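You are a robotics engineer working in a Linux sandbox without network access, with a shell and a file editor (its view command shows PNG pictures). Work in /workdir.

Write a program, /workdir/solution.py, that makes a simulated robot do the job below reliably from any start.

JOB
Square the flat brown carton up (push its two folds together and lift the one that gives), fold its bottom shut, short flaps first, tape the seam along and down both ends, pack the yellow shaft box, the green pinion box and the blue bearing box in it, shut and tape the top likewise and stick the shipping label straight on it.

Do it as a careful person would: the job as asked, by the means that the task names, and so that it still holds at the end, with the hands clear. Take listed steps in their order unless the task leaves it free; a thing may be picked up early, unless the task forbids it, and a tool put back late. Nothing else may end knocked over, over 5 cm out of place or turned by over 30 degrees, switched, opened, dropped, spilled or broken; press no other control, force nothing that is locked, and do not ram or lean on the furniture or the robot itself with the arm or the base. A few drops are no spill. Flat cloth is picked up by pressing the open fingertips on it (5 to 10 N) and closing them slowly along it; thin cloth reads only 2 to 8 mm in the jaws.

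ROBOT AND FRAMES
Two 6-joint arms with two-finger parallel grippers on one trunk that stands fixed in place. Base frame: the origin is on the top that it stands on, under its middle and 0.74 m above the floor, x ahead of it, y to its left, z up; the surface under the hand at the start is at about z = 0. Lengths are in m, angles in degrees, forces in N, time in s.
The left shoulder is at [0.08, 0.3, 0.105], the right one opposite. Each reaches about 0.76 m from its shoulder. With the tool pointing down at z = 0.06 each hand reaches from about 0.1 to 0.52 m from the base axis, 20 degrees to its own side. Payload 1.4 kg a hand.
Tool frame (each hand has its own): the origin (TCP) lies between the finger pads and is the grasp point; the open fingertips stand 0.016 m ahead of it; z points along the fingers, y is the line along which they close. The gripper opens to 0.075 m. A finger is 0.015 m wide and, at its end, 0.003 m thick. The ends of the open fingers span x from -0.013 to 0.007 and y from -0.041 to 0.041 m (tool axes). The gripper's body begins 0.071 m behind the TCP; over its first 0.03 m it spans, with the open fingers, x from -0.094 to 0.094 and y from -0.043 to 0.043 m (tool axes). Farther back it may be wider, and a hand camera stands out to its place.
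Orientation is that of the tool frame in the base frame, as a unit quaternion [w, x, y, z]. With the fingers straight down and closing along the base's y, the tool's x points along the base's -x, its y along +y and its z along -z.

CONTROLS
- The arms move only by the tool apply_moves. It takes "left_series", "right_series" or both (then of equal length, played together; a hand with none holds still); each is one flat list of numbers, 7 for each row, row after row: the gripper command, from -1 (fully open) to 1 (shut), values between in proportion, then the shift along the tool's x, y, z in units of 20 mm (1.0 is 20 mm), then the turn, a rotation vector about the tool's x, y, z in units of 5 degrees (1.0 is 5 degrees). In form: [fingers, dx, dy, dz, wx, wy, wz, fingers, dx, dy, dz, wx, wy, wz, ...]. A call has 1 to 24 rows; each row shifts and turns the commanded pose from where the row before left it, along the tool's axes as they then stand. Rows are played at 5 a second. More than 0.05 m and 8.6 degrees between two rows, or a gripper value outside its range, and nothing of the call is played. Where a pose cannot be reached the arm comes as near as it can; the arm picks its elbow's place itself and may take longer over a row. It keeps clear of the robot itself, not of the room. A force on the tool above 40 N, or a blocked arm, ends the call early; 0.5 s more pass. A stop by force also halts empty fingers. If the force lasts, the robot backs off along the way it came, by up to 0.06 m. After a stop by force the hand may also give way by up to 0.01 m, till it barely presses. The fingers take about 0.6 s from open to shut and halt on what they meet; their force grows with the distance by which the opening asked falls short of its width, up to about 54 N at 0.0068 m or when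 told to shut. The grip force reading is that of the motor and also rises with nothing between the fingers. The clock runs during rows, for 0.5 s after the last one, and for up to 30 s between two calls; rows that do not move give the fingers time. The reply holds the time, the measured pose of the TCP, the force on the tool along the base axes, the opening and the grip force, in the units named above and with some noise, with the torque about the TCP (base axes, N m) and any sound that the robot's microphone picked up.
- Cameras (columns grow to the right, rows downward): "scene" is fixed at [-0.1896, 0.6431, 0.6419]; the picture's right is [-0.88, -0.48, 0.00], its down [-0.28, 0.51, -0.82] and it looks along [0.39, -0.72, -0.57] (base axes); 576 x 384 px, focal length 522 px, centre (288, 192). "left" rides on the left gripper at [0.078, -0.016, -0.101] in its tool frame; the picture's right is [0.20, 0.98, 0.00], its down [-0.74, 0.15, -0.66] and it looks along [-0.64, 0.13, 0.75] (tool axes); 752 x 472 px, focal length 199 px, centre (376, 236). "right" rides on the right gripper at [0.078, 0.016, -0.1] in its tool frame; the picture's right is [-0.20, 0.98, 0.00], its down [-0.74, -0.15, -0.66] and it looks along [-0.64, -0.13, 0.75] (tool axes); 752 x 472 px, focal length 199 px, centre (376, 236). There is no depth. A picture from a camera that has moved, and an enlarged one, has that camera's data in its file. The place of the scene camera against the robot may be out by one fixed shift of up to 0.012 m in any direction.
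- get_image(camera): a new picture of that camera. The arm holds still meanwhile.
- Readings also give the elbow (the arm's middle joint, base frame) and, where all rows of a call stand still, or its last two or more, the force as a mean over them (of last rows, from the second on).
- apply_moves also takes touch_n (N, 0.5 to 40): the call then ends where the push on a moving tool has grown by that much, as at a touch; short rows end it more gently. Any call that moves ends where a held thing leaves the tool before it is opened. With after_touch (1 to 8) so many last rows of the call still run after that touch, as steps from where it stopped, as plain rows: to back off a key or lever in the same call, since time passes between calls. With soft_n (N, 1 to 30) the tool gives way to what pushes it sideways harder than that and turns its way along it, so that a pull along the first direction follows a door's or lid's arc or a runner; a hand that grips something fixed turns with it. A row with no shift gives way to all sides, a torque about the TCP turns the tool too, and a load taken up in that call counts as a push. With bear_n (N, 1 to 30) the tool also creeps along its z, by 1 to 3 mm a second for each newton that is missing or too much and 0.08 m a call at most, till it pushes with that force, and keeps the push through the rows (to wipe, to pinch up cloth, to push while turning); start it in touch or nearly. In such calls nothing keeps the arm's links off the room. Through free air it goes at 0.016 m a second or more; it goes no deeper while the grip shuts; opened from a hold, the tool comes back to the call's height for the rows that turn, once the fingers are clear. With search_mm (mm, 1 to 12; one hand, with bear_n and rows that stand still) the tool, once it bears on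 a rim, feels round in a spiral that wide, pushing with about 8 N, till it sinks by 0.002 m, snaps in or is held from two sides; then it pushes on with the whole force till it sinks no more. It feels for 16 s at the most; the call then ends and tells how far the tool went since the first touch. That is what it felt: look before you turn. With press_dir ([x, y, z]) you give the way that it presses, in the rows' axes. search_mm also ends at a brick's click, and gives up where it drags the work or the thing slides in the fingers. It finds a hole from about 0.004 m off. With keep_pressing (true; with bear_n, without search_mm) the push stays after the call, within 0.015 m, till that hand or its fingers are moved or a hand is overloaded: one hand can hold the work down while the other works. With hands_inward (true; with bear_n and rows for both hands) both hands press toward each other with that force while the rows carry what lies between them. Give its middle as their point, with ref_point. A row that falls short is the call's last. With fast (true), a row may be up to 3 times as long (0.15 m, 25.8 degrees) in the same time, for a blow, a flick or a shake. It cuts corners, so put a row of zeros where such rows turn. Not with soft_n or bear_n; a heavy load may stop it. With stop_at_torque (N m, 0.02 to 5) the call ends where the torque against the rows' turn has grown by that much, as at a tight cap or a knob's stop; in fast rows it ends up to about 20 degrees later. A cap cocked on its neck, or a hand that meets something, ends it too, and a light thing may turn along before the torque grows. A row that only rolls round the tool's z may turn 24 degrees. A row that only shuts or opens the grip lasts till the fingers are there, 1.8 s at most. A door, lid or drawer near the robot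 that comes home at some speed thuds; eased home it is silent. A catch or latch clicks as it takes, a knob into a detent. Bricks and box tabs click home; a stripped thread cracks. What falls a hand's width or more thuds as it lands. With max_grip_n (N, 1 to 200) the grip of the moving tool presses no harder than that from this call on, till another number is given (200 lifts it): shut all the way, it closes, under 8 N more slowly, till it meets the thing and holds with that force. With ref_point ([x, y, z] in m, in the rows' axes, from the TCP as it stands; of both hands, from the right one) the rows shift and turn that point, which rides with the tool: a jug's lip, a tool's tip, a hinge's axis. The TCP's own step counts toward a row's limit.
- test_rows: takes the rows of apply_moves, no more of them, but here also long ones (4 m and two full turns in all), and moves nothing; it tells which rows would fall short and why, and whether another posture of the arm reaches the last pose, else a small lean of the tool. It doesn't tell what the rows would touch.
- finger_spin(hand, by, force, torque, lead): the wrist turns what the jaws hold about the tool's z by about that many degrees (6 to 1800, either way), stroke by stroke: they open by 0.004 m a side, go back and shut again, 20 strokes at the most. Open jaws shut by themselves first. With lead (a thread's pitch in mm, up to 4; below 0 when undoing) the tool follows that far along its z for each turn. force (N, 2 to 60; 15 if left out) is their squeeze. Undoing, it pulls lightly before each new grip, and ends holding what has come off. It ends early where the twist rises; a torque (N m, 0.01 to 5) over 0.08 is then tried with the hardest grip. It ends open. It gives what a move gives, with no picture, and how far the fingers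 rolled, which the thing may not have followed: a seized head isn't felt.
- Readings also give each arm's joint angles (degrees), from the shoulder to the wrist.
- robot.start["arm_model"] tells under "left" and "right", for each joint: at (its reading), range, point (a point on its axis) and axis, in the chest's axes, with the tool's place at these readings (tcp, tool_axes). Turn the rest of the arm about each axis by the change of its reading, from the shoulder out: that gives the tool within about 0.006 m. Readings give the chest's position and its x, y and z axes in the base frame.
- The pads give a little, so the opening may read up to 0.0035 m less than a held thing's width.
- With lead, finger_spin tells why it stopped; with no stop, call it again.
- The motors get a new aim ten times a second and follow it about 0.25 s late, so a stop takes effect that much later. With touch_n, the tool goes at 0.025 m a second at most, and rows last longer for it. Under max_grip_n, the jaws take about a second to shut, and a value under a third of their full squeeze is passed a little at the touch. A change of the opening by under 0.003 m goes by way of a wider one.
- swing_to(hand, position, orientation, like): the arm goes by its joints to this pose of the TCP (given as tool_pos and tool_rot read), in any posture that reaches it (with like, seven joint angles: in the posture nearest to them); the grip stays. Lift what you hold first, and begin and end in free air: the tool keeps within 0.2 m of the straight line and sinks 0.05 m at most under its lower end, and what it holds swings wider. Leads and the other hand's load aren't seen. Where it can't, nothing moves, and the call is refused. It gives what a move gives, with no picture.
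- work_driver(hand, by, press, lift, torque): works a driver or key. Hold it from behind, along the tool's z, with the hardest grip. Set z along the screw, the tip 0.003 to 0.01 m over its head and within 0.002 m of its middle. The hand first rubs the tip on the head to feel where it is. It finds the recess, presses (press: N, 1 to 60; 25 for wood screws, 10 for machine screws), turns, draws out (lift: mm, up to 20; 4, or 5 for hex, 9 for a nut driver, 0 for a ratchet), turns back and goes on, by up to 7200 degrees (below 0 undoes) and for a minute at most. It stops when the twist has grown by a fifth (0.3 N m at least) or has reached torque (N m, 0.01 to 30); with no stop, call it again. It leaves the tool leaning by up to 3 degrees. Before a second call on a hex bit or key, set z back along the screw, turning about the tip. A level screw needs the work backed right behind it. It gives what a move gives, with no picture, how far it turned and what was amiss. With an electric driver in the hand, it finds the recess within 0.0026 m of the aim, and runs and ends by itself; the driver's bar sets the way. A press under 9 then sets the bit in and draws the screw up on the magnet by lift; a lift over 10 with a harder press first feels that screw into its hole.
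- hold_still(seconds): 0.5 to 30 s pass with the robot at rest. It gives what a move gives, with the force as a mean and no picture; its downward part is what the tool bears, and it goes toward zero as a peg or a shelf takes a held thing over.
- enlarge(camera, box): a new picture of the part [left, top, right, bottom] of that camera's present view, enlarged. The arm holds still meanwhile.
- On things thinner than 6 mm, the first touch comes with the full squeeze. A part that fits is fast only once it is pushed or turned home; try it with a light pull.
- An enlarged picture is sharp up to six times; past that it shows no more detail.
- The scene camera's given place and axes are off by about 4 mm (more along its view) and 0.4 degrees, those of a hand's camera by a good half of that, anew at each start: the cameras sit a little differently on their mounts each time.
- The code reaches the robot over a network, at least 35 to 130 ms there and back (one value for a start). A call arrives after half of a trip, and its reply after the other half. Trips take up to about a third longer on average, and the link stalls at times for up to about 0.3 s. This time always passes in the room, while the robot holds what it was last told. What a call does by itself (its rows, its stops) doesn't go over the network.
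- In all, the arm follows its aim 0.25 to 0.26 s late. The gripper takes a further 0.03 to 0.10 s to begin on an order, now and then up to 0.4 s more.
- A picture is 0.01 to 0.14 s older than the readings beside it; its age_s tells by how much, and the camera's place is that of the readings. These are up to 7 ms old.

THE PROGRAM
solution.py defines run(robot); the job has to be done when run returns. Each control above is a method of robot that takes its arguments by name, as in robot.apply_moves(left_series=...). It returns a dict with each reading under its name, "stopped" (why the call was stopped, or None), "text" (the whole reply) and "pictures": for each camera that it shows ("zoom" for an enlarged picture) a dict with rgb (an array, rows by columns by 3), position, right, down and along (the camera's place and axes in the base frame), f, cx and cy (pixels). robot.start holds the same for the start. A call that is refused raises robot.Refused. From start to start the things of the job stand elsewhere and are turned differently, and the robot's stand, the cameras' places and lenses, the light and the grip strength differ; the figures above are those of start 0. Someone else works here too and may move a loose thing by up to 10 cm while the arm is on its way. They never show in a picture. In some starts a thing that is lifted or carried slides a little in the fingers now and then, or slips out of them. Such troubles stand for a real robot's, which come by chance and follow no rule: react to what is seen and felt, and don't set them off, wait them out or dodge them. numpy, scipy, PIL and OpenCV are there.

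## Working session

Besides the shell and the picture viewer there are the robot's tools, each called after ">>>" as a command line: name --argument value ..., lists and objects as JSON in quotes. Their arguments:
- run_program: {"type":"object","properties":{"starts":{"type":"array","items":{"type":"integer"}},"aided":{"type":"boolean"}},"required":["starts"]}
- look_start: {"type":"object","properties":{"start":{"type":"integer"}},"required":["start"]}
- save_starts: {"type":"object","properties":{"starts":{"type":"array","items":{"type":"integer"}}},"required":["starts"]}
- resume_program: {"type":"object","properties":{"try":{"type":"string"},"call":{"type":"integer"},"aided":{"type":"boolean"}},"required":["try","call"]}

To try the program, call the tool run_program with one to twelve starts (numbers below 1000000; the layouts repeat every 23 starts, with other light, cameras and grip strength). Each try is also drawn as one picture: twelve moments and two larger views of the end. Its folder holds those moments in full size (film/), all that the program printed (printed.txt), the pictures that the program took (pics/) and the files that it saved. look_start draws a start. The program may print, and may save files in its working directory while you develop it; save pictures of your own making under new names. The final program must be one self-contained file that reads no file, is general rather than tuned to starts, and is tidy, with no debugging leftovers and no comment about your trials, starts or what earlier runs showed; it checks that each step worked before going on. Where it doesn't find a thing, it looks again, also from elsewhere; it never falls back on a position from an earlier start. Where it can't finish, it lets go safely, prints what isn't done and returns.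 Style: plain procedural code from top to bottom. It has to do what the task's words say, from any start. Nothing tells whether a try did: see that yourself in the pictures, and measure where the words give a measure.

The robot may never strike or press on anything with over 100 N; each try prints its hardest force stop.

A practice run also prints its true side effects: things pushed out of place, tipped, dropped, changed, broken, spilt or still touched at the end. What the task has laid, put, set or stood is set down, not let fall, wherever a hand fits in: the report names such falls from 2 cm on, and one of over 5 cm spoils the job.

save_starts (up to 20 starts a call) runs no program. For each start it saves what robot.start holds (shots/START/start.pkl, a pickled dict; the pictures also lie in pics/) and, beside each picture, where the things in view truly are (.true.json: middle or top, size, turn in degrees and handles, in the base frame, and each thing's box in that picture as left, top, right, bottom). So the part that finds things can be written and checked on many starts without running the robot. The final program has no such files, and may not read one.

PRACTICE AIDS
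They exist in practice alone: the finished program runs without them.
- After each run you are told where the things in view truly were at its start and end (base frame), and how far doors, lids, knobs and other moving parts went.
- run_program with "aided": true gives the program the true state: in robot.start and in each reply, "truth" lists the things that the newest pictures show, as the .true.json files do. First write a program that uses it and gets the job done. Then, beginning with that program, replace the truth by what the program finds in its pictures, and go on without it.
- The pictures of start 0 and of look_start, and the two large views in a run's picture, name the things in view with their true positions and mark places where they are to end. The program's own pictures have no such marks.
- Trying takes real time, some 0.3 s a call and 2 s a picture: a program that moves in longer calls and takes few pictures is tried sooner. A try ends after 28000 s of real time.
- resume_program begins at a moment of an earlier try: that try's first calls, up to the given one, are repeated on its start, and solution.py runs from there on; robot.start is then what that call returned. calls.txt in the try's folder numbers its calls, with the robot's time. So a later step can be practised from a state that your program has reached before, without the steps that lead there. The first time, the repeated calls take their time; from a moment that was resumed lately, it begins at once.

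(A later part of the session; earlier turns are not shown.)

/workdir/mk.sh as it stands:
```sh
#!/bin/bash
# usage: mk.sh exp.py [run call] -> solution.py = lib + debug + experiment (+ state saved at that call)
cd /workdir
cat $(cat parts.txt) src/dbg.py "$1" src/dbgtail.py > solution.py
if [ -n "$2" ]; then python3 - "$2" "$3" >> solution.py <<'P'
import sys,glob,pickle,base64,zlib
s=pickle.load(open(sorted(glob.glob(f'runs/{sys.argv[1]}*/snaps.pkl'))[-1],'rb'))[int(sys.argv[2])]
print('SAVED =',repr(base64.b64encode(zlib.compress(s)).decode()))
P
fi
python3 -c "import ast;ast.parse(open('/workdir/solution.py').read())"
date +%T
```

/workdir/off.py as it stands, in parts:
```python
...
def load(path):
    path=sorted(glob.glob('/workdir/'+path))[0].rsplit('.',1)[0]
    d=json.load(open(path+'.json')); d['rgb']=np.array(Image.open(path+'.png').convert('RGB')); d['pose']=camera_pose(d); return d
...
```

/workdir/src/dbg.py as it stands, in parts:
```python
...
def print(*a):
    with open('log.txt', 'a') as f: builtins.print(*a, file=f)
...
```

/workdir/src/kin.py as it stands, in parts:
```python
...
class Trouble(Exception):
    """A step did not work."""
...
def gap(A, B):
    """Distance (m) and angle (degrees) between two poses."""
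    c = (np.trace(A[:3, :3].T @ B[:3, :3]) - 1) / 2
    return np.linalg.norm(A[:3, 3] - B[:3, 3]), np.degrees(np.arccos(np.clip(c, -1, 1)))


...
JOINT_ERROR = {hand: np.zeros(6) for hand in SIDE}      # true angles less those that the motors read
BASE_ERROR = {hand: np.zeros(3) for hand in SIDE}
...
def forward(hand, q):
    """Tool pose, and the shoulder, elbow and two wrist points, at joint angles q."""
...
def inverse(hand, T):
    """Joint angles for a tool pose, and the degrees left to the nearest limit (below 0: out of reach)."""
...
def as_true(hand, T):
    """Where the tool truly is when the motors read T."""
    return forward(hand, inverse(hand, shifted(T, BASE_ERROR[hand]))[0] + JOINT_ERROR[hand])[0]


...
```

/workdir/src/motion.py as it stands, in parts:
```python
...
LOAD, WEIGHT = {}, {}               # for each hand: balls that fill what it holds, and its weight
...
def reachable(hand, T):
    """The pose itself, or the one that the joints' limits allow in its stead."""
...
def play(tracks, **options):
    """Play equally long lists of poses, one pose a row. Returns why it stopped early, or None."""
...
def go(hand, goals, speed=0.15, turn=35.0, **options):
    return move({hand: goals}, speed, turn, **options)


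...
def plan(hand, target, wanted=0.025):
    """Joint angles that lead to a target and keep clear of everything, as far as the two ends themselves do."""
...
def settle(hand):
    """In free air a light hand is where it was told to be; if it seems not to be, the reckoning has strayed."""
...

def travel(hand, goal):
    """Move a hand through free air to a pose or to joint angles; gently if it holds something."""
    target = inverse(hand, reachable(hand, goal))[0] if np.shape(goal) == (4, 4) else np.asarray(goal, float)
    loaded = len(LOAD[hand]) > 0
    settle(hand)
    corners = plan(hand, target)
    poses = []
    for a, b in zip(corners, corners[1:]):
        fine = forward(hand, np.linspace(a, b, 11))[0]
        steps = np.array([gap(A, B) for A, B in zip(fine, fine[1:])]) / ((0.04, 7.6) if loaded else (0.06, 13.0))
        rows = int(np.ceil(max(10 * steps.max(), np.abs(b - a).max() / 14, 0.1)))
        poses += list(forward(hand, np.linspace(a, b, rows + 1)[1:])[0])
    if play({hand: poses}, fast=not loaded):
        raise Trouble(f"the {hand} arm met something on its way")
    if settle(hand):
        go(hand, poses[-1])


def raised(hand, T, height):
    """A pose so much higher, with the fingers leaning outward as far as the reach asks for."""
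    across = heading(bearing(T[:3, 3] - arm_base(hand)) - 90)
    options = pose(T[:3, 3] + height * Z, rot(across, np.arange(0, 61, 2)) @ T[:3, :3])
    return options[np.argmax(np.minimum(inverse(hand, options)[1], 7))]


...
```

```bash
cd /workdir && cat src/tape.py src/dbg.py src/dbgtail.py exp/e19.py exp/e8.py; cat pr.sh; ls exp runs
```

```text
# ---------------------------------------------------------------- taping

def seam_frame():
    """In the middle of the carton's upper face, x along the seam and away from the robot."""
    K = CARTON["K"]
    return flat_pose(K[0, 3], K[1, 3], wrap(bearing(K[:3, 0]), 180), K[2, 3] + (HEIGHT + CARD) / 2)


def gun_hold(G):
    """How to hold the gun where it lies: from straight above, or leaning outward as far as the reach asks for."""
    holds = GUN_HOLD @ pose(R=rot(Y, -np.arange(0, 41, 4)))
    return holds[np.argmax(np.minimum(inverse(STATE["taper"], G @ holds)[1], 14))]


def gun_lifted(T):
    inward = heading(bearing(arm_base(STATE["taper"]) - T[:3, 3]))
    return shifted(T, np.outer((0.025, 0.09), Z) + np.outer((0.01, 0.07), inward))


def take_gun():
    hand = STATE["taper"]
    GRIP[hand] = 0.075
    for _ in range(3):
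        seen = PLACE["gun"]
        travel(hand, raised(hand, seen @ gun_hold(seen), 0.07))
        if see_gun(hand) and gap(PLACE["gun"], seen)[0] < 0.02:
            break
    STATE["gun hold"] = gun_hold(PLACE["gun"])
    T = PLACE["gun"] @ STATE["gun hold"]
    GRIP[hand] = 0.06
    go(hand, [raised(hand, T, 0.06), shifted(T, 0.025 * Z), T], 0.08)
    jaws(hand, 0.0, max_grip_n=200)
    if abs(opening(hand) - 0.022) > 0.006:
        raise Slipped("the tape gun is not in the fingers")
    carrying(hand, carried(inv(STATE["gun hold"]), GUN_BALLS), 3.9)
    del WORLD["gun"]
    go(hand, gun_lifted(T), 0.08)


def put_gun_back():
    hand, T = STATE["taper"], STATE["gun home"] @ STATE["gun hold"]
    low, high = gun_lifted(T)
    travel(hand, high)
    go(hand, [low, shifted(T, 0.006 * Z)], 0.08)
    carrying(hand)
    go(hand, T, 0.02)
    jaws(hand, 0.06)
    go(hand, [shifted(T, 0.025 * Z), raised(hand, T, 0.07)])
    set_gun_at(STATE["gun home"])


def gun_pose(S, x, z, lean, ahead=0.0, up=0.0):
    """The command that brings the roller to a place in the seam's plane and lets it press ahead and upward."""
    T = S @ pose((x, 0, z), rot(Y, -lean) @ np.column_stack([-X, Z, Y])) @ STATE["gun hold"]
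    return pressing(STATE["taper"], T, (at(S, (x, 0, z)), S[:3, :3] @ (ahead, 0, up)))


# The roller's way: place along the seam, height over it, the handle's slope, and the push ahead and upward.
# It rounds the carton's edges almost without force, for there the soft arm would let it run away.
OUT = LENGTH / 2 + CARD + ROLLER
UP_THE_END = [(-OUT - 0.025, -0.065, 76, 0, 0), (-OUT, -0.065, 76, 1, 0), (-OUT, -0.065, 76, 4, 0), (-OUT, -0.02, 76, 4, 0.3),
              (-OUT, 0, 76, 1.5, 0.3), (-OUT + 0.004, 0.01, 76, 0.5, -0.5), (-OUT + 0.016, ROLLER, 76, 0.3, -3),
              (-OUT + 0.03, ROLLER, 76, 0.3, -6), (-0.075, ROLLER, 80, 0.3, -6)]
ALONG_AND_DOWN = [(0, ROLLER, 68, 0.3, -6), (0.06, ROLLER, 54, 0.3, -6), (0.105, ROLLER, 40, 0.3, -5), (OUT - ROLLER, ROLLER, 35, 0, -2),
                  (OUT, 0.008, 32, 0, -0.5), (OUT + 0.004, -0.008, 28, 0, -0.5), (OUT, -0.014, 25, -2, -0.5),
                  (OUT, -0.03, 25, -4, -0.5), (OUT, -0.08, 27, -4, -0.5)]
CUT_OFF = [(OUT, -0.08, 45, -4, 0), (OUT, -0.08, 58, -4, 0)]


def swept(S, way):
    """The balls that the arm with the gun fills on a way."""
    hand = STATE["taper"]
    poses = np.array([gun_pose(S, *step[:3]) for step in way])
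    return arm_balls(hand, inverse(hand, poses)[0], gripper_balls(hand)).reshape(-1, 4)


def roll(way):
    """Lead the gun along a way; returns what was heard."""
    S, heard = seam_frame(), ""
    for step in way:
        if go(STATE["taper"], gun_pose(S, *step), 0.05, 22):
            raise Trouble("the tape gun met something")
        heard += STATE["reply"].get("heard", "")
        gunlog(step)  # DBG
    return heard


def hold_down(spots, towards, width, push, way):
    """Press the open fingers of the free hand on the carton, where the gun will pass them by."""
    hand, S = STATE["packer"], seam_frame()
    k, toward, tilt = grid(range(len(spots)), towards, np.arange(10, 61, 5))
    options = S @ touching(np.array(spots)[k], pointing(toward, tilt, 0), -Z, width)
    above = 0.03 if CARTON[upper_end()][1] > 80 else 0.065
    blocks = [carton_at(**{upper_end(): [90] * 4}) + things("carton")] * 2
    high, low = best_option(hand, np.stack([shifted(options, above * Z), options], 1), width, blocks, [swept(S, way) + (0, 0, 0, 0.015)] * 2)
    GRIP[hand] = width
    travel(hand, high)
    go(hand, [low, pressing(hand, low, (at(low, TIP), -push * Z))], 0.06)
    set_carton(**{upper_end(): [90] * 4})
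    sh("hold", [hand])  # DBG
    return [low, shifted(low, 0.03 * Z)]


def tape_seam():
    taper, holder = STATE["taper"], STATE["packer"]
    travel(holder, rest_pose(holder))
    for _ in range(4):
        try:
            take_gun()
            travel(taper, gun_pose(seam_frame(), -OUT - 0.04, 0, 76))
            break
        except Slipped:
            carrying(taper)
            see_gun(taper) or see_gun("scene")
    mark("gun ready")  # DBG
    off = hold_down([(0.088, 0, 0)], np.arange(-35, 36, 5), 0.075, 10, UP_THE_END)
    see_carton()
    roll(UP_THE_END)
    go(holder, off, 0.08)
    see_carton()
    off = hold_down([(x, -0.063, 0) for x in (-0.03, 0, 0.03)], np.arange(70, 111, 10), 0.06, 9, ALONG_AND_DOWN + UP_THE_END[-1:])
    roll(ALONG_AND_DOWN)
    roll(CUT_OFF)
    roll([(OUT + 0.05, -0.07, 58, 0, 0), (OUT + 0.05, 0.03, 58, 0, 0)])
    go(holder, off, 0.08)
    travel(holder, rest_pose(holder))
    see_carton()
    put_gun_back()


def shut_and_tape():
    end = upper_end()
    crease(end, False)
    see_carton()
    mark("short flaps")  # DBG
    carry(about(WORK, Z, wrap(SEAM_HEADING - bearing(CARTON["K"][:3, 0]), 180)) @ pose(WORK, CARTON["K"][:3, :3]), False)
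    see_carton()
    mark("yawed")  # DBG
    crease(end, True)
    see_carton()
    mark("long flaps")  # DBG
    tape_seam()
    mark("taped")  # DBG

import time, pickle, json
np.set_printoptions(precision=4, suppress=True, linewidth=200)
T0 = time.time()
import builtins
def print(*a):
    with open('log.txt', 'a') as f: builtins.print(*a, file=f)
SEEN = {}
def truth():
    t = {t['name'].replace('flat brown carton','c'): t for t in STATE.get('truth') or []}
    return t
_note = note
def note(reply):
    if 'truth' in reply:
        STATE['truth'] = reply['truth']; SEEN.update(truth())
    odd = [l for l in reply['text'].splitlines() if not re.match(r'(heard: (rip|snap|, )*$|clock|left_|right_|chest|stopped|stops so far|(left|right) joints allow)', l)]
    if odd: print('   TEXT', f"{reply['clock']:.0f}", ' / '.join(odd)[:300])
    return _note(reply)
REC = []
_play = play
def play(tracks, **o):
    why = _play(tracks, **o)
    r = STATE['reply']
    for h in tracks: REC.append((h, r['clock'], AIM[h], tool(h), r[h+'_ft_force'], r[h+'_ft_torque'], why))
    return why
WN = ('right','front','left','back')
CT = dict(corner=2.0, bottom=[0.]*4, top=[0.]*4)
def true_carton():
    """K, corner, bottom, top from the truth"""
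    t = truth()
    for n in ('left','right','back'):
        if f'c {n} wall' in t: CT['corner'] = 180 - t[f'c {n} wall']['now'] if n == 'back' else t[f'c {n} wall']['now']
    for e in ('bottom','top'):
        for k, n in enumerate(WN):
            if f'c {n} {e} flap' in t: CT[e][k] = t[f'c {n} {e} flap']['now']
    B = carton_blocks(pose(), CT['corner'], CT['bottom'], CT['top']); a, b = [], []
    for k, n in enumerate(WN):
        w = t.get('c' if n == 'front' else f'c {n} wall')
        if w: a.append(B[k][0][:3,3]); b.append(w['centre'])
        for j, e, s in ((4,'bottom',-1),(8,'top',1)):
            w = t.get(f'c {n} {e} flap')
            if w:
                a += [B[j+k][0][:3,3], at(B[j+k][0], -s*FLAP/2*Z)]; b += [w['centre'], w['pivot']]
    if len(a) >= 4:
        a, b = np.array(a), np.array(b)
        if np.linalg.svd(a - a.mean(0))[1][1] > 0.03:
            R, rs = Rotation.align_vectors(b - b.mean(0), a - a.mean(0)); R = R.as_matrix()
            CT['K'] = pose(b.mean(0) - R @ a.mean(0), R); CT['res'] = rs; CT['fresh'] = True
            return CT
    CT['fresh'] = False
    return CT
def cs():
    c = true_carton(); t = truth()
    if not c['fresh']: return '(no carton)'
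    K = c['K']; f = lambda e: ','.join(f"{c[e][k]:.0f}" + ('' if f'c {n} {e} flap' in t else '?') for k, n in enumerate(WN))
    up = K[2,:3]; k = np.argmax(np.abs(up))
    return f"K{K[:3,3].round(3)} yaw{bearing(K[:3,0] if k else K[:3,1]):.0f} up{'+' if up[k]>0 else '-'}{'xyz'[k]}~{np.degrees(np.arccos(min(1,abs(up[k])))):.0f} c{c['corner']:.0f} b[{f('bottom')}] t[{f('top')}]" + (f" RES{c['res']:.3f}" if c['res'] > 0.008 else '')
def sh(tag, hands=('left','right'), things=True):
    r = STATE['reply']
    s = f"[{r['clock']:.0f}s/{time.time()-T0:.0f}] {tag}:"
    for h in hands:
        s += f" {h[0]}{np.round(at(tool(h),TIP),3)} e{np.round(lag(h)*1000).astype(int)} {gap(tool(h),AIM[h])[1]:.0f}d F{np.round(force(h)).astype(int)}" + (f" w{opening(h):.4f}" if abs(opening(h)-GRIP[h])>0.001 else '')
    print(re.sub(r' +', ' ', s + (' | ' + cs() if things and truth() else '')).replace('[ ','['))
def zoom(p, size=0.5):
    sc = STATE.get('scene0')
    if sc is None:
        sc = STATE['robot'].start['pictures'].get('scene')
        sc = dict(sc, pose=camera_pose(sc)) if sc else take('scene')
        STATE['scene0'] = sc
    u, v = project(sc, p); w = size / 2 * sc['f'] / np.linalg.norm(sc['pose'][:3,3] - p); w = min(w, 288); h = w * 2 / 3
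    u = np.clip(u, w, 576 - w); v = np.clip(v, h, 384 - h)
    return take('scene', [u - w, v - h, u + w, v + h])
def tp(p, head=0, tilt=0, roll=0):
    return pose(p, pointing(head, tilt, roll))
def chk(hand, Ts):
    for T in np.reshape(Ts, (-1,4,4)):
        q, m = inverse(hand, T)
        if m < 1: print('UNREACHABLE', hand, T[:3,3], q.round(0), round(m,1))
    return Ts
KNOWN=('yellow shaft box','green pinion box','blue bearing box','label feeder','leaflet','shipping label')
def others():
    for n,t in truth().items():
        if n not in KNOWN and n != 'red tape gun' and not n.startswith('c ') and n!='c': print('      ',{k:v for k,v in t.items() if k not in ('size','foot_top_z') or 'gun' not in n})
    r=STATE['reply']; e={k: v for k, v in r.items() if k not in ('truth','text','pictures','clock','stopped') and not k.startswith(('left','right','chest','stop'))}
    if e: print('      ',e)
def true_world():
    for n, t in SEEN.items():
        if n != 'c' and not n.startswith('c ') and 'size' in t and 'centre' in t: WORLD[n] = [block(pose(t['centre'], rot(Z, t['yaw'])), t['size'])]
    c = true_carton()
    if 'K' in c: WORLD['carton'] = carton_blocks(c['K'], c['corner'], c['bottom'], c['top'])
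    return c
L, R = ['left'], ['right']
def sync():
    c = true_world()
    if not c['fresh']: take('scene'); c = true_world()
    set_carton(K=c['K'], corner=c['corner'], bottom=list(c['bottom']), top=list(c['top'])); return c['K']
def pic(size=0.7): zoom(CARTON['K'][:3,3]+0.05*Z,size)
def wait(t): note(STATE['robot'].hold_still(seconds=t))
def gunlog(step):
    h=STATE['taper']; S=seam_frame(); G=inv(S)@tool(h)@inv(STATE['gun hold']); t=truth().get('red tape gun'); c=true_carton()
    print(re.sub(r' +',' ',f"#{STATE['robot'].n} d{((G[:3,3]-(step[0],0,step[1]))*1000).round()} a{np.degrees(np.arctan2(-G[2,0],-G[0,0])):.0f} err{t and (1000*(at(inv(S),t['centre'])-at(G,(-.1415,.0505,0)))).round()} K{(at(inv(S),c['K'][:3,3])[:2]*1000).round()} {wrap(bearing(c['K'][:3,0])-bearing(S[:3,0]),180):.0f} {STATE['reply'].get('heard','')}".replace('. ',' ').replace('.]',']').replace('[ ','[')))

_run = run
SNAPS = {}
def snap(n):
    keep = {k: v for k, v in STATE.items() if k not in ('robot', 'reply', 'why', 'scene0', 'truth')}
    SNAPS[n] = pickle.dumps({'n': n, 'STATE': keep, **{k: globals()[k] for k in ('AIM', 'TOLD', 'WEIGHT', 'GRIP', 'LOAD', 'WORLD', 'CARTON', 'PLACE', 'SEEN', 'CT', 'HOME', 'EYE', 'JOINT_ERROR', 'BASE_ERROR') if k in globals()}})
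class Counting:
    def __init__(s, robot, n): s.__dict__.update(robot=robot, n=n, start=robot.start, Refused=robot.Refused)
    def __getattr__(s, name):
        def call(**k):
            snap(s.n); reply = getattr(s.robot, name)(**k); s.n += 1
            return reply
        return call
def mark(tag): print(f"== call {STATE['robot'].n}: {tag}")
def run(robot):
    import traceback, base64, zlib
    saved = pickle.loads(zlib.decompress(base64.b64decode(SAVED))) if 'SAVED' in globals() else None
    robot = Counting(robot, saved['n'] if saved else 0)
    if saved:
        connect(robot)
        for k, v in saved.items():
            if k != 'n': globals()[k].update(v)
        if 'TOLD' not in saved: TOLD.update({h: as_read(h, AIM[h]) for h in SIDE})
    try: _run(robot)
    except Exception: print(''.join([l for l in traceback.format_exc().splitlines(True) if '^^' not in l and '~~' not in l][-9:])[-1200:])
    snap(robot.n); mark('end')
    pickle.dump(REC, open('rec.pkl', 'wb')); pickle.dump(SNAPS, open('snaps.pkl', 'wb'))
def run(robot):
    known_errors(5); robot.n=127
    set_gun(dict(centre=[0.264,0.67,0.029],yaw=-90,size=[0.307,0.125,0.058]))
    put('label feeder',flat_pose(0.06,0.606,89,0.0375),(0.12,0.16,0.075))
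    tape_seam(); print(truth().get('red tape gun')); mark('gun back')
    carry(pose(WORK,rot(Z,65)@rot(X,-90)),False); see_carton(); sh('lying',[]); pic(); mark('lying')
    carry(pose(WORK,rot(Z,72)),False); see_carton(); sh('upright',[]); mark('upright'); take('left'); take('right')
    travel('left',rest_pose('left')); pack(); mark('packed'); pic()
    shut_and_tape(); pic()
def run(robot):
    connect(robot); survey(); find_boxes(); sh('start',[])
    clear_the_middle(); sh('cleared',[]); print({n:PLACE[n][:2,3].round(2) for n in BOXES})
    draw_to_middle(); square_up(); sh('squared',[])
    carry(pose(WORK,rot(Z,90)@rot(X,180)),False); see_carton(); sh('flipped'); pic()
    ang=np.arange(0,136,15.)
    tr,out=fold_plan('bottom',0,ang)
    for h in SIDE:
        GRIP[h]=0.0; travel(h,shifted(tr[h][0],0.03*out[h][0]))
    sh('ready')
    def to(ks): move({h:tr[h][ks] for h in SIDE},0.08)
    for k in (0,2,4,6,8,9):
        to([max(k-1,0),k]); sh(f'fold {ang[k]}')
    pic()
    def up(): to([8,6,4,2,1]); sh('free',[])
    up()
    for t in (0.5,8):
        to([2,4,6,8,9]); move({h:shifted(AIM[h],-0.01*out[h][9]) for h in SIDE}); wait(t); sh('held'); up()
    wait(5); sh('wait',[])
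    pic()
#!/bin/bash
cd /workdir; d=$(ls -d runs/$1* | sort -t/ -k2 -n | tail -1); echo $d; cat $d/printed.txt $d/log.txt
exp:
e1.py
e10.py
e11.py
e12.py
e13.py
e14.py
e15.py
e16.py
e17.py
e18.py
e19.py
e2.py
e3.py
e4.py
e5.py
e6.py
e7.py
e8.py
e9.py

runs:
003_start1
004_start1
005_start1
006_start10
007_start19
008_start19
009_start19
010_start19
011_start19
012_start19
013_start19
014_start19
015_start19
016_start1
016_start10
016_start19
016_start5
017_start19
018_start19
019_start19
020_start1
020_start19
020_start5
021_start1
021_start5
022_start5
023_start19
024_start5
025_start5
026_start5
027_start5
028_start5
029_start5
030_start5
031_start5
032_start5
033_start5
034_start5
035_start28
035_start5
036_start11
036_start12
036_start14
036_start5
036_start7
037_start5
038_start5
039_start5
040_start5
041_start5
042_start5
```

```bash
cd /workdir && ./pr.sh 042; tail -8 runs/042_start5/calls.txt | cut -c1-400; cat dry.py | head -80; nproc; free -g
```

```text
runs/042_start5
   stop: stopped in row 21 (left hand): the arm was blocked; the commanded pose is now the measured one
  File "solution.py", line 1273, in run
    try: _run(robot)
  File "solution.py", line 1245, in run
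    tape_seam(); print(truth().get('red tape gun')); mark('gun back')
  File "solution.py", line 1106, in tape_seam
    travel(taper, gun_pose(seam_frame(), -OUT - 0.04, 0, 76))
  File "solution.py", line 558, in travel
    raise Trouble(f"the {hand} arm met something on its way")
<run_path>.Trouble: the left arm met something on its way

== call 134: end
127 208.9 s apply_moves
128 211.1 s apply_moves
129 213.7 s apply_moves
130 213.8 s get_image
131 215.7 s apply_moves
132 216.9 s apply_moves
133 219.1 s apply_moves
134 225.0 s apply_moves
# kinematic dry run: python3 dry.py START [-q]
import sys,json,pickle,time,builtins
start=int(sys.argv[1]); quiet='-q' in sys.argv
exec(compile(open('/workdir/solution.py').read(),'solution.py','exec'))
def print(*a):
    s=' '.join(map(str,a))
    if not quiet or any(w in s for w in ('clipped','Error','Trouble','File','not done')): builtins.print(s[:170])
class Fake:
    class Refused(Exception): pass
    def __init__(s):
        s.start=pickle.load(open(f'/workdir/shots/{start}/start.pkl','rb'))
        s.truth={}
        for c in ('scene','left','right'):
            for t in json.load(open(f'/workdir/shots/{start}/pics/000_{c}.true.json'))['things']: s.truth[t['name']]=t
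        s.start['truth']=list(s.truth.values()); s.r=dict(s.start); STATE['reply']=s.r; s.T={h:tool(h) for h in SIDE}; s.calls=0
        if 'SAVED' in globals():
            import zlib,base64; v=pickle.loads(zlib.decompress(base64.b64decode(SAVED))); s.T=dict(v.get('TOLD',v['AIM'])); s.start=s.reply(); s.w=0.022
    def reply(s):
        s.calls+=1
        for h in SIDE:
            x,y,z,w=Rotation.from_matrix(s.T[h][:3,:3]).as_quat(); s.r[h+'_tool_pos']=s.T[h][:3,3].copy(); s.r[h+'_tool_rot']=[w,x,y,z]
        s.r['text']=''; return dict(s.r)
    def apply_moves(s,fast=False,**k):
        for h in SIDE:
            if h+'_series' in k:
                rows=np.reshape(k[h+'_series'],(-1,7))
                for r in rows:
                    if np.linalg.norm(r[1:4])*0.02>0.05*(3 if fast else 1) or np.linalg.norm(r[4:])*5>8.6*(3 if fast else 1) or abs(r[0])>1: raise s.Refused(f'row {r}')
                    s.T[h]=s.T[h]@pose(r[1:4]*0.02,turned_by(np.radians(r[4:]*5)))
                s.r[h+'_width']=(1-r[0])*0.0375
                if r[0]>0.99:
                    near=[n for n in BOXES if n in PLACE and np.linalg.norm(PLACE[n][:3,3]-AIM[h][:3,3])<0.03]
                    if near: s.w=BOXES[near[0]][1]
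                    elif 'gun' in PLACE and gap(PLACE['gun']@GUN_HOLD,AIM[h])[0]<0.03: s.w=0.022
                    elif not len(LOAD[h]): continue
                    s.r[h+'_width']=s.w
        s.r['clock']+=len(rows)*0.2+0.6; return s.reply()
    def hold_still(s,seconds): s.r['clock']+=seconds; return s.reply()
    def get_image(s,camera): return {'pictures':{camera:s.start['pictures'][camera]}}
    def enlarge(s,camera,box): return {'pictures':{'zoom':s.start['pictures'][camera]}}
_sc=see_carton
def see_carton(*a,**k):
    if CARTON['K'] is None: return _sc()
    who=sys._getframe(1).f_code.co_name; C=lying_frame()
    if who=='draw_to_middle': set_carton(K=sys._getframe(1).f_locals['goal']@inv(C)@CARTON['K'])
    if who=='square_up': set_carton(corner=88.,K=pose(C[:3,3]+0.089*Z,CARTON['K'][:3,:3]))
def see_box(n,c):
    if n not in PLACE: put(n,flat_pose(0.3,-0.3,0,0.01),BOXES[n])
    return True
def gunlog(s): pass
def sh(tag,*a): print(f"[{STATE['reply']['clock']:.0f}s/{time.time()-T0:.0f}]",tag)
import os; os.chdir('/tmp')
f=Fake(); run(f); builtins.print(start,'clock',round(f.r['clock']),'calls',f.calls,'cpu',round(time.time()-T0))
2
               total        used        free      shared  buff/cache   available
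Mem:               3           0           3           0           0           3
Swap:              0           0           0
```

```bash
cd /workdir && cat ed.py && python3 - <<'E'
s=open('src/motion.py').read()
a=s.index('def travel(hand, goal):'); b=s.index('def raised(')
s=s[:a]+'''def travel(hand, goal):
    """Move a hand through free air to a pose or to joint angles; gently if it holds something."""
    target = inverse(hand, reachable(hand, goal))[0] if np.shape(goal) == (4, 4) else np.asarray(goal, float)
    loaded = len(LOAD[hand]) > 0
    stride = (0.026, 5.5) if WEIGHT[hand] else (0.04, 7.6) if loaded else (0.06, 13.0)
    settle(hand)
    for _ in range(3):
        corners = plan(hand, target)
        poses = []
        for a, b in zip(corners, corners[1:]):
            fine = forward(hand, np.linspace(a, b, 11))[0]
            steps = np.array([gap(A, B) for A, B in zip(fine, fine[1:])]) / stride
            rows = int(np.ceil(max(10 * steps.max(), np.abs(b - a).max() / 14, 0.1)))
            poses += list(forward(hand, np.linspace(a, b, rows + 1)[1:])[0])
        if not play({hand: poses}, fast=not loaded):
            if settle(hand):
                go(hand, poses[-1])
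            return
    raise Trouble(f"the {hand} arm met something on its way")


'''+s[b:]
open('src/motion.py','w').write(s)
E
./mk.sh exp/e19.py 032 19
```

```text
def sub(f,a,b,n=1):
    s=open(f).read(); assert a in s,(f,a); open(f,'w').write(s.replace(a,b) if n==0 else s.replace(a,b,n))
def cut(f,a,b,new=''):
    """replace from the start of a up to the start of b (or the end)"""
    s=open(f).read(); i=s.index(a); j=s.index(b,i+1) if b else len(s); open(f,'w').write(s[:i]+new+s[j:])
01:13:08
```

>>> resume_program --try "032_start5" --call 127 --aided true

```text
start 5: the program ran to its end; ended at 301 s after 45 calls; force stops 0; side effects: none; picture: runs/043_start5/film.png
truly, at the start (base frame, m): flat brown carton middle [0.316, 0.24, 0.002], turned 101.0 degrees; yellow shaft box middle [0.191, 0.015, 0.017], turned -5.0 degrees; flat brown carton inside top [0.359, 0.249, 0.089], turned 101.0 degrees; green pinion box middle [0.181, -0.083, 0.015], turned -57.0 degrees; blue bearing box middle [0.326, -0.017, 0.01], turned 109.0 degrees; shipping label middle [0.085, 0.606, 0.075], turned 89.0 degrees; flat brown carton front bottom flap middle [0.408, 0.258, 0.002], turned to 0.0 degrees (shut 90.0, open 0.0); flat brown carton left bottom flap middle [0.411, 0.223, 0.009], turned to 0.0 degrees (shut 90.0, open 0.0); flat brown carton left wall middle [0.322, 0.206, 0.009], turned to 2.0 degrees (shut 90.0, open 0.0); flat brown carton back bottom flap middle [0.374, 0.425, 0.012], turned to 0.0 degrees (shut 90.0, open 0.0); flat brown carton back wall middle [0.282, 0.407, 0.012], turned to 178.0 degrees (shut 90.0, open 0.0); flat brown carton front top flap middle [0.224, 0.222, 0.002], turned to 0.0 degrees (shut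 90.0, open 0.0); flat brown carton left top flap middle [0.234, 0.188, 0.009], turned to 0.0 degrees (shut 90.0, open 0.0); flat brown carton back top flap middle [0.19, 0.388, 0.012], turned to 0.0 degrees (shut 90.0, open 0.0); red tape gun middle [0.264, 0.67, 0.029], turned -90.0 degrees
truly, at the end (base frame, m): shipping label middle [0.085, 0.606, 0.075], turned 89.0 degrees; red tape gun middle [0.268, 0.667, 0.029], turned -90.0 degrees; label feeder middle [0.052, 0.607, 0.038], turned 89.0 degrees
truly, parts that move: flat brown carton front bottom flap turns from 90 (shut) to 0 (open) degrees: 0 at the start, 0 to 90.3 on the way, 53.3 at the end; flat brown carton left bottom flap turns from 90 (shut) to 0 (open) degrees: 0 at the start, 0 to 0 on the way, 0 at the end; flat brown carton left wall turns from 90 (shut) to 0 (open) degrees: 2 at the start, 2 to 2 on the way, 2 at the end; flat brown carton back bottom flap turns from 90 (shut) to 0 (open) degrees: 0 at the start, 0 to 90.3 on the way, 53 at the end; flat brown carton back wall turns from 90 (shut) to 0 (open) degrees: 178 at the start, 89.5 to 178 on the way, 89.5 at the end; flat brown carton front top flap turns from 90 (shut) to 0 (open) degrees: 0 at the start, -0.9 to 1.2 on the way, -0.4 at the end; flat brown carton left top flap turns from 90 (shut) to 0 (open) degrees: 0 at the start, 0 to 0 on the way, 0 at the end; flat brown carton back top flap turns from 90 (shut) to 0 (open) degrees: 0 at the start, 0 to 0 on the way, 0 at the end
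```

```bash
cd /workdir && ./pr.sh
```

```text
runs/043_start5
   stop: stopped in row 21 (left hand): the arm was blocked; the commanded pose is now the measured one
== call 136: gun ready
   option right 162 cost 0.69 margin 41 room 0.003
[240s/70] hold: r[0.321 0.055 0.194] e[23 33 64] 15d F[0 0 11] | K[0.248 0.012 0.136] yaw30 up-z~0 c90 b[90,90,88?,90] t[-0,1,1?,2?]
#139 d[1 -2 -4] a77 err[-4 7 -1] K[0 0] -0 
#140 d[6 -2 -4] a78 err[-4 6 -0] K[0 -0] 0 
#141 d[8 -1 -5] a78 err[-6 6 1] K[0 -0] 0 
#142 d[9 1 -8] a78 err[-7 6 1] K[1 -0] 0 
#143 d[7 -3 -6] a78 err[-6 6 -0] K[0 -0] 0 
#144 d[5 1 -9] a78 err[-6 6 0] K[0 -0] 0 
#145 d[-8 6 -18] a76 err[-6 6 2] K[0 -0] 0 
#146 d[-13 26 -46] a77 err[-6 6 2] K[7 7] -4 
#147 d[-14 28 -48] a80 err[-7 5 2] K[37 6] -4 
   option right 10 cost 0.12 margin 27 room 0.024
[258s/123] hold: r[0.293 -0.028 0.195] e[5 17 41] 10d F[1 0 10] | K[0.3 0.042 0.136] yaw26 up-z~0 c88 b[89,85,88?,53] t[-0,1,1?,2?]
#151 d[-8 16 -36] a64 err[0 4 6] K[143 -33] -19 
   TEXT 265 heard: thud, thud
#152 d[ 5 2 -25] a54 err[-0 2 6] K[143 -33] -19 thud, thud
#153 d[13 -4 -22] a43 err[1 2 5] K[143 -33] -19 
#154 d[ 7 -6 -11] a37 err[2 3 6] K[143 -33] -19 
#155 d[-1 -7 -4] a33 err[3 4 5] K[143 -33] -19 
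#156 d[1 -7 -2] a29 err[2 1 5] K[143 -33] -19 
#157 d[-12 1 5] a23 err[2 2 5] K[143 -33] -19 
#158 d[-25 7 10] a20 err[3 3 4] K[143 -33] -19 
#159 d[-29 8 11] a21 err[3 3 5] K[143 -33] -19 
#160 d[-40 9 8] a37 err[3 3 5] K[143 -33] -19 
#161 d[-46 8 1] a49 err[1 3 5] K[143 -33] -19 
#162 d[1 -6 -0] a59 err[-0 2 5] K[143 -33] -19 
#163 d[2 -6 1] a59 err[0 4 5] K[143 -33] -19 
{'name': 'red tape gun', 'centre': [0.268, 0.667, 0.029], 'size': [0.307, 0.125, 0.058], 'yaw': -90.0, 'tilt': 0, 'foot_top_z': [0.0, 0.058], 'handles': [[0.25, 0.76, 0.029]]}
== call 172: gun back
   pair 210 13 cost 178.37 28.67 room 0.192
  File "solution.py", line 1249, in run
    carry(pose(WORK,rot(Z,65)@rot(X,-90)),False); see_carton(); sh('lying',[]); pic(); mark('lying')
  File "solution.py", line 735, in carry
    tracks, outward = squeeze_plan(goal, long)
  File "solution.py", line 729, in squeeze_plan
    return best_pair(options, 0.06, [carton_at(K=T) + things("carton") for T in path], dict.fromkeys(SIDE, extra)), outward
  File "solution.py", line 650, in best_pair
    raise Trouble("the hands have no room")
<run_path>.Trouble: the hands have no room

== call 172: end
```

```bash
cd /workdir && cat off.py | head -60; cat > /tmp/a.py <<'E'
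exec(open('/workdir/off.py').read())
import pickle
R_=pickle.load(open('/workdir/runs/043_start5/rec.pkl','rb')); S_=pickle.load(open('/workdir/runs/043_start5/snaps.pkl','rb'))
v=pickle.loads(S_[140]); JOINT_ERROR.update(v['JOINT_ERROR']); BASE_ERROR.update(v['BASE_ERROR'])
for h,c,A,T,F,M,why in R_:
    if h=='left' and c<255: print(round(c),A[:3,3].round(3),inverse(h,A)[0].round(0),round(inverse(h,A)[1]),(inverse(h,T)[0]-inverse(h,A)[0]).round(1),np.round(F),why and why[:30])
for n in range(133,149):
    v=pickle.loads(S_[n]); print(n, inverse('left',as_true('left',v['TOLD']['left']))[0].round(0))
E
python3 /tmp/a.py
```

```text
# offline helpers
import json,glob,pickle,sys,os
from PIL import Image
for f in open('/workdir/parts.txt').read().split(): exec(open('/workdir/'+f).read())
np.set_printoptions(precision=4,suppress=True,linewidth=200)
def load(path):
    path=sorted(glob.glob('/workdir/'+path))[0].rsplit('.',1)[0]
    d=json.load(open(path+'.json')); d['rgb']=np.array(Image.open(path+'.png').convert('RGB')); d['pose']=camera_pose(d); return d
def tp(p, head=0, tilt=0, roll=0):
    return pose(p, rot(Z, head) @ rot(Y, 180 - tilt) @ rot(Z, -roll))
def save(im,name='a'): Image.fromarray(im).save(f'/workdir/v/{name}.png')
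def fake(ql=None,qr=None):
    """offline robot state"""
    r={'clock':0}
    for h,q in (('left',ql),('right',qr)):
        T=forward(h,rest_pose(h) if q is None else q)[0]; x,y,z,w=Rotation.from_matrix(T[:3,:3]).as_quat()
        r[h+'_tool_pos']=T[:3,3]; r[h+'_tool_rot']=[w,x,y,z]; r[h+'_width']=0.0; carrying(h); set_aim(h,T); GRIP[h]=0.075
    STATE['reply']=r
def cam(eye,look=(0.22,0,0.12),f=700,W=480,H=400):
    z=unit(np.subtract(look,eye)); R=frame(z,-Z if abs(z[2])<0.99 else -X); return dict(pose=pose(eye,R),f=f,cx=W/2,cy=H/2,W=W,H=H)
def render(c,balls,blocks):
    W,H=c['W'],c['H']; d=unit(rays(c,np.stack(np.meshgrid(np.arange(W),np.arange(H)),-1))); e=c['pose'][:3,3]
    t=np.where(d[...,2]<0,-e[2]/np.minimum(d[...,2],-1e-6),9); P=e+d*t[...,None]
    im=np.zeros((H,W,3))+(150+20*((np.floor(P[...,0]*10)+np.floor(P[...,1]*10))%2))[...,None]; dep=t.copy(); light=unit([0.3,-0.5,0.8])
    for T,h in blocks:
        o=at(inv(T),e); dd=d@T[:3,:3]; dd=np.where(np.abs(dd)<1e-9,1e-9,dd); t1=(-h-o)/dd; t2=(h-o)/dd; lo=np.minimum(t1,t2); tn=lo.max(-1); ok=(tn<np.maximum(t1,t2).min(-1))&(tn<dep)&(tn>0)
        s=0.55+0.45*np.abs(T[:3,:3].T@light)[lo.argmax(-1)]; im[ok]=s[ok][:,None]*[220,160,90]; dep[ok]=tn[ok]
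    for B,col in zip(balls,([90,120,255],[90,220,120],[255,80,80],[200,200,200])):
        for b in B:
            u,v=project(c,b[:3]); r=b[3]*c['f']/max(0.05,np.linalg.norm(b[:3]-e))*1.4+2; sl=np.s_[max(0,int(v-r)):max(0,int(v+r)),max(0,int(u-r)):max(0,int(u+r))]
            m=d[sl]@(b[:3]-e); disc=m**2-np.sum((b[:3]-e)**2)+b[3]**2; tn=m-np.sqrt(np.maximum(disc,0)); ok=(disc>0)&(tn<dep[sl])
            n=(e+d[sl]*tn[...,None]-b[:3])/b[3]; im[sl][ok]=(0.6+0.4*(n@light))[ok][:,None]*col; dep[sl][ok]=tn[ok]
    return im.clip(0,255).astype(np.uint8)
def body(hand,T,w=0.0,load=np.zeros((0,4))):
    return arm_balls(hand,inverse(hand,T)[0],np.vstack([finger_balls(w),palm_balls(hand),load]))
def tr(s):
    d={}
    for c in ('scene','left','right'):
        for t in json.load(open(f'/workdir/shots/{s}/pics/000_{c}.true.json'))['things']: d[t['name']]=t
    return d
214 [0.247 0.708 0.092] [70. 46. 45. 83. -0. 20.] 10 [ 0.3 -1.6  1.9 -0.4 -0.  -0. ] [-2. -5. -4.] None
216 [0.247 0.708 0.022] [70. 53. 50. 77.  0. 20.] 16 [ 0.5 -0.9  1.2 -0.   0.   0.2] [1. 3. 4.] None
217 [0.247 0.708 0.022] [70. 53. 50. 77.  0. 20.] 16 [ 0.5 -1.1  1.3  0.  -0.1  0.2] [-0.  2.  1.] None
219 [0.221 0.643 0.112] [70. 32. 64. 84.  0. 20.] 10 [ 0.4 -0.3  0.8 -0.1 -0.2  0. ] [ 2.  6. -2.] None
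230 [0.339 0.116 0.63 ] [-49. -14.  59.  20.  35.  36.] 29 [0. 0. 0. 0. 0. 0.] [ 2. -0. -2.] stopped in row 21 (left hand):
234 [ 0.108 -0.075  0.372] [-102.  -23.  110.    4.   42.   14.] 45 [ 0.4  0.9 -0.5  0.9 -0.5 -0.1] [-1. -2. -2.] None
242 [ 0.122 -0.069  0.307] [-99. -28. 127.  -9.  39.  14.] 48 [ 0.2  1.1 -0.5  0.1 -0.2 -0.5] [-1. -3. -1.] None
243 [ 0.148 -0.054  0.303] [-93. -31. 129.  -7.  34.  13.] 46 [-0.1  1.1 -0.2 -1.1 -0.9 -0.2] [-1. -0. -3.] None
244 [ 0.162 -0.046  0.293] [-92. -31. 129.  -5.  37.   9.] 46 [-0.8  1.1 -0.5 -2.8 -3.2  3.6] [-4. -2. -6.] None
246 [ 0.162 -0.046  0.342] [-92. -30. 118.   4.  37.   9.] 47 [-0.8  0.4  0.8 -2.6 -3.6  3.5] [-3. -0. -5.] None
247 [ 0.151 -0.053  0.37 ] [-93. -28. 112.   6.  34.  12.] 47 [ 0.2  0.4  1.  -1.7 -1.6  0.5] [-1. -1. -7.] None
248 [ 0.149 -0.054  0.376] [-92. -28. 110.   9.  33.  13.] 47 [ 0.1  0.4  0.4 -0.7 -0.4 -0.2] [-1.  1. -8.] None
249 [ 0.159 -0.048  0.356] [-89. -28. 111.  13.  30.  13.] 46 [-0.5  0.5 -0.1 -2.8 -1.6  2. ] [-4. -2. -2.] None
251 [ 0.171 -0.039  0.329] [-86. -29. 112.  18.  26.  13.] 46 [-0.7  0.8 -0.1 -2.5 -3.7  3.9] [-4. -1. -6.] None
252 [ 0.187 -0.03   0.33 ] [-81. -30. 112.  19.  22.   9.] 44 [-0.3  1.  -0.3 -1.5 -3.6  4.1] [-3. -2. -4.] None
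133 [10.  7. 61. 44. 18. 30.]
134 [-50. -17.  59.   7.  35.  40.]
135 [-102.  -24.  108.   -1.   42.   15.]
136 [-102.  -24.  108.   -1.   42.   15.]
137 [-102.  -24.  108.   -1.   42.   15.]
138 [-99. -29. 126. -14.  39.  15.]
139 [-93. -32. 128. -12.  34.  13.]
140 [-92. -32. 128.  -9.  37.   9.]
141 [-92. -30. 117.  -0.  37.   9.]
142 [-93. -29. 111.   2.  34.  13.]
143 [-92. -29. 109.   4.  33.  14.]
144 [-89. -29. 109.   8.  30.  14.]
145 [-86. -30. 111.  13.  26.  13.]
146 [-81. -31. 111.  14.  22.  10.]
147 [-81. -31. 111.  14.  22.  10.]
148 [-81. -31. 111.  14.  22.  10.]
```

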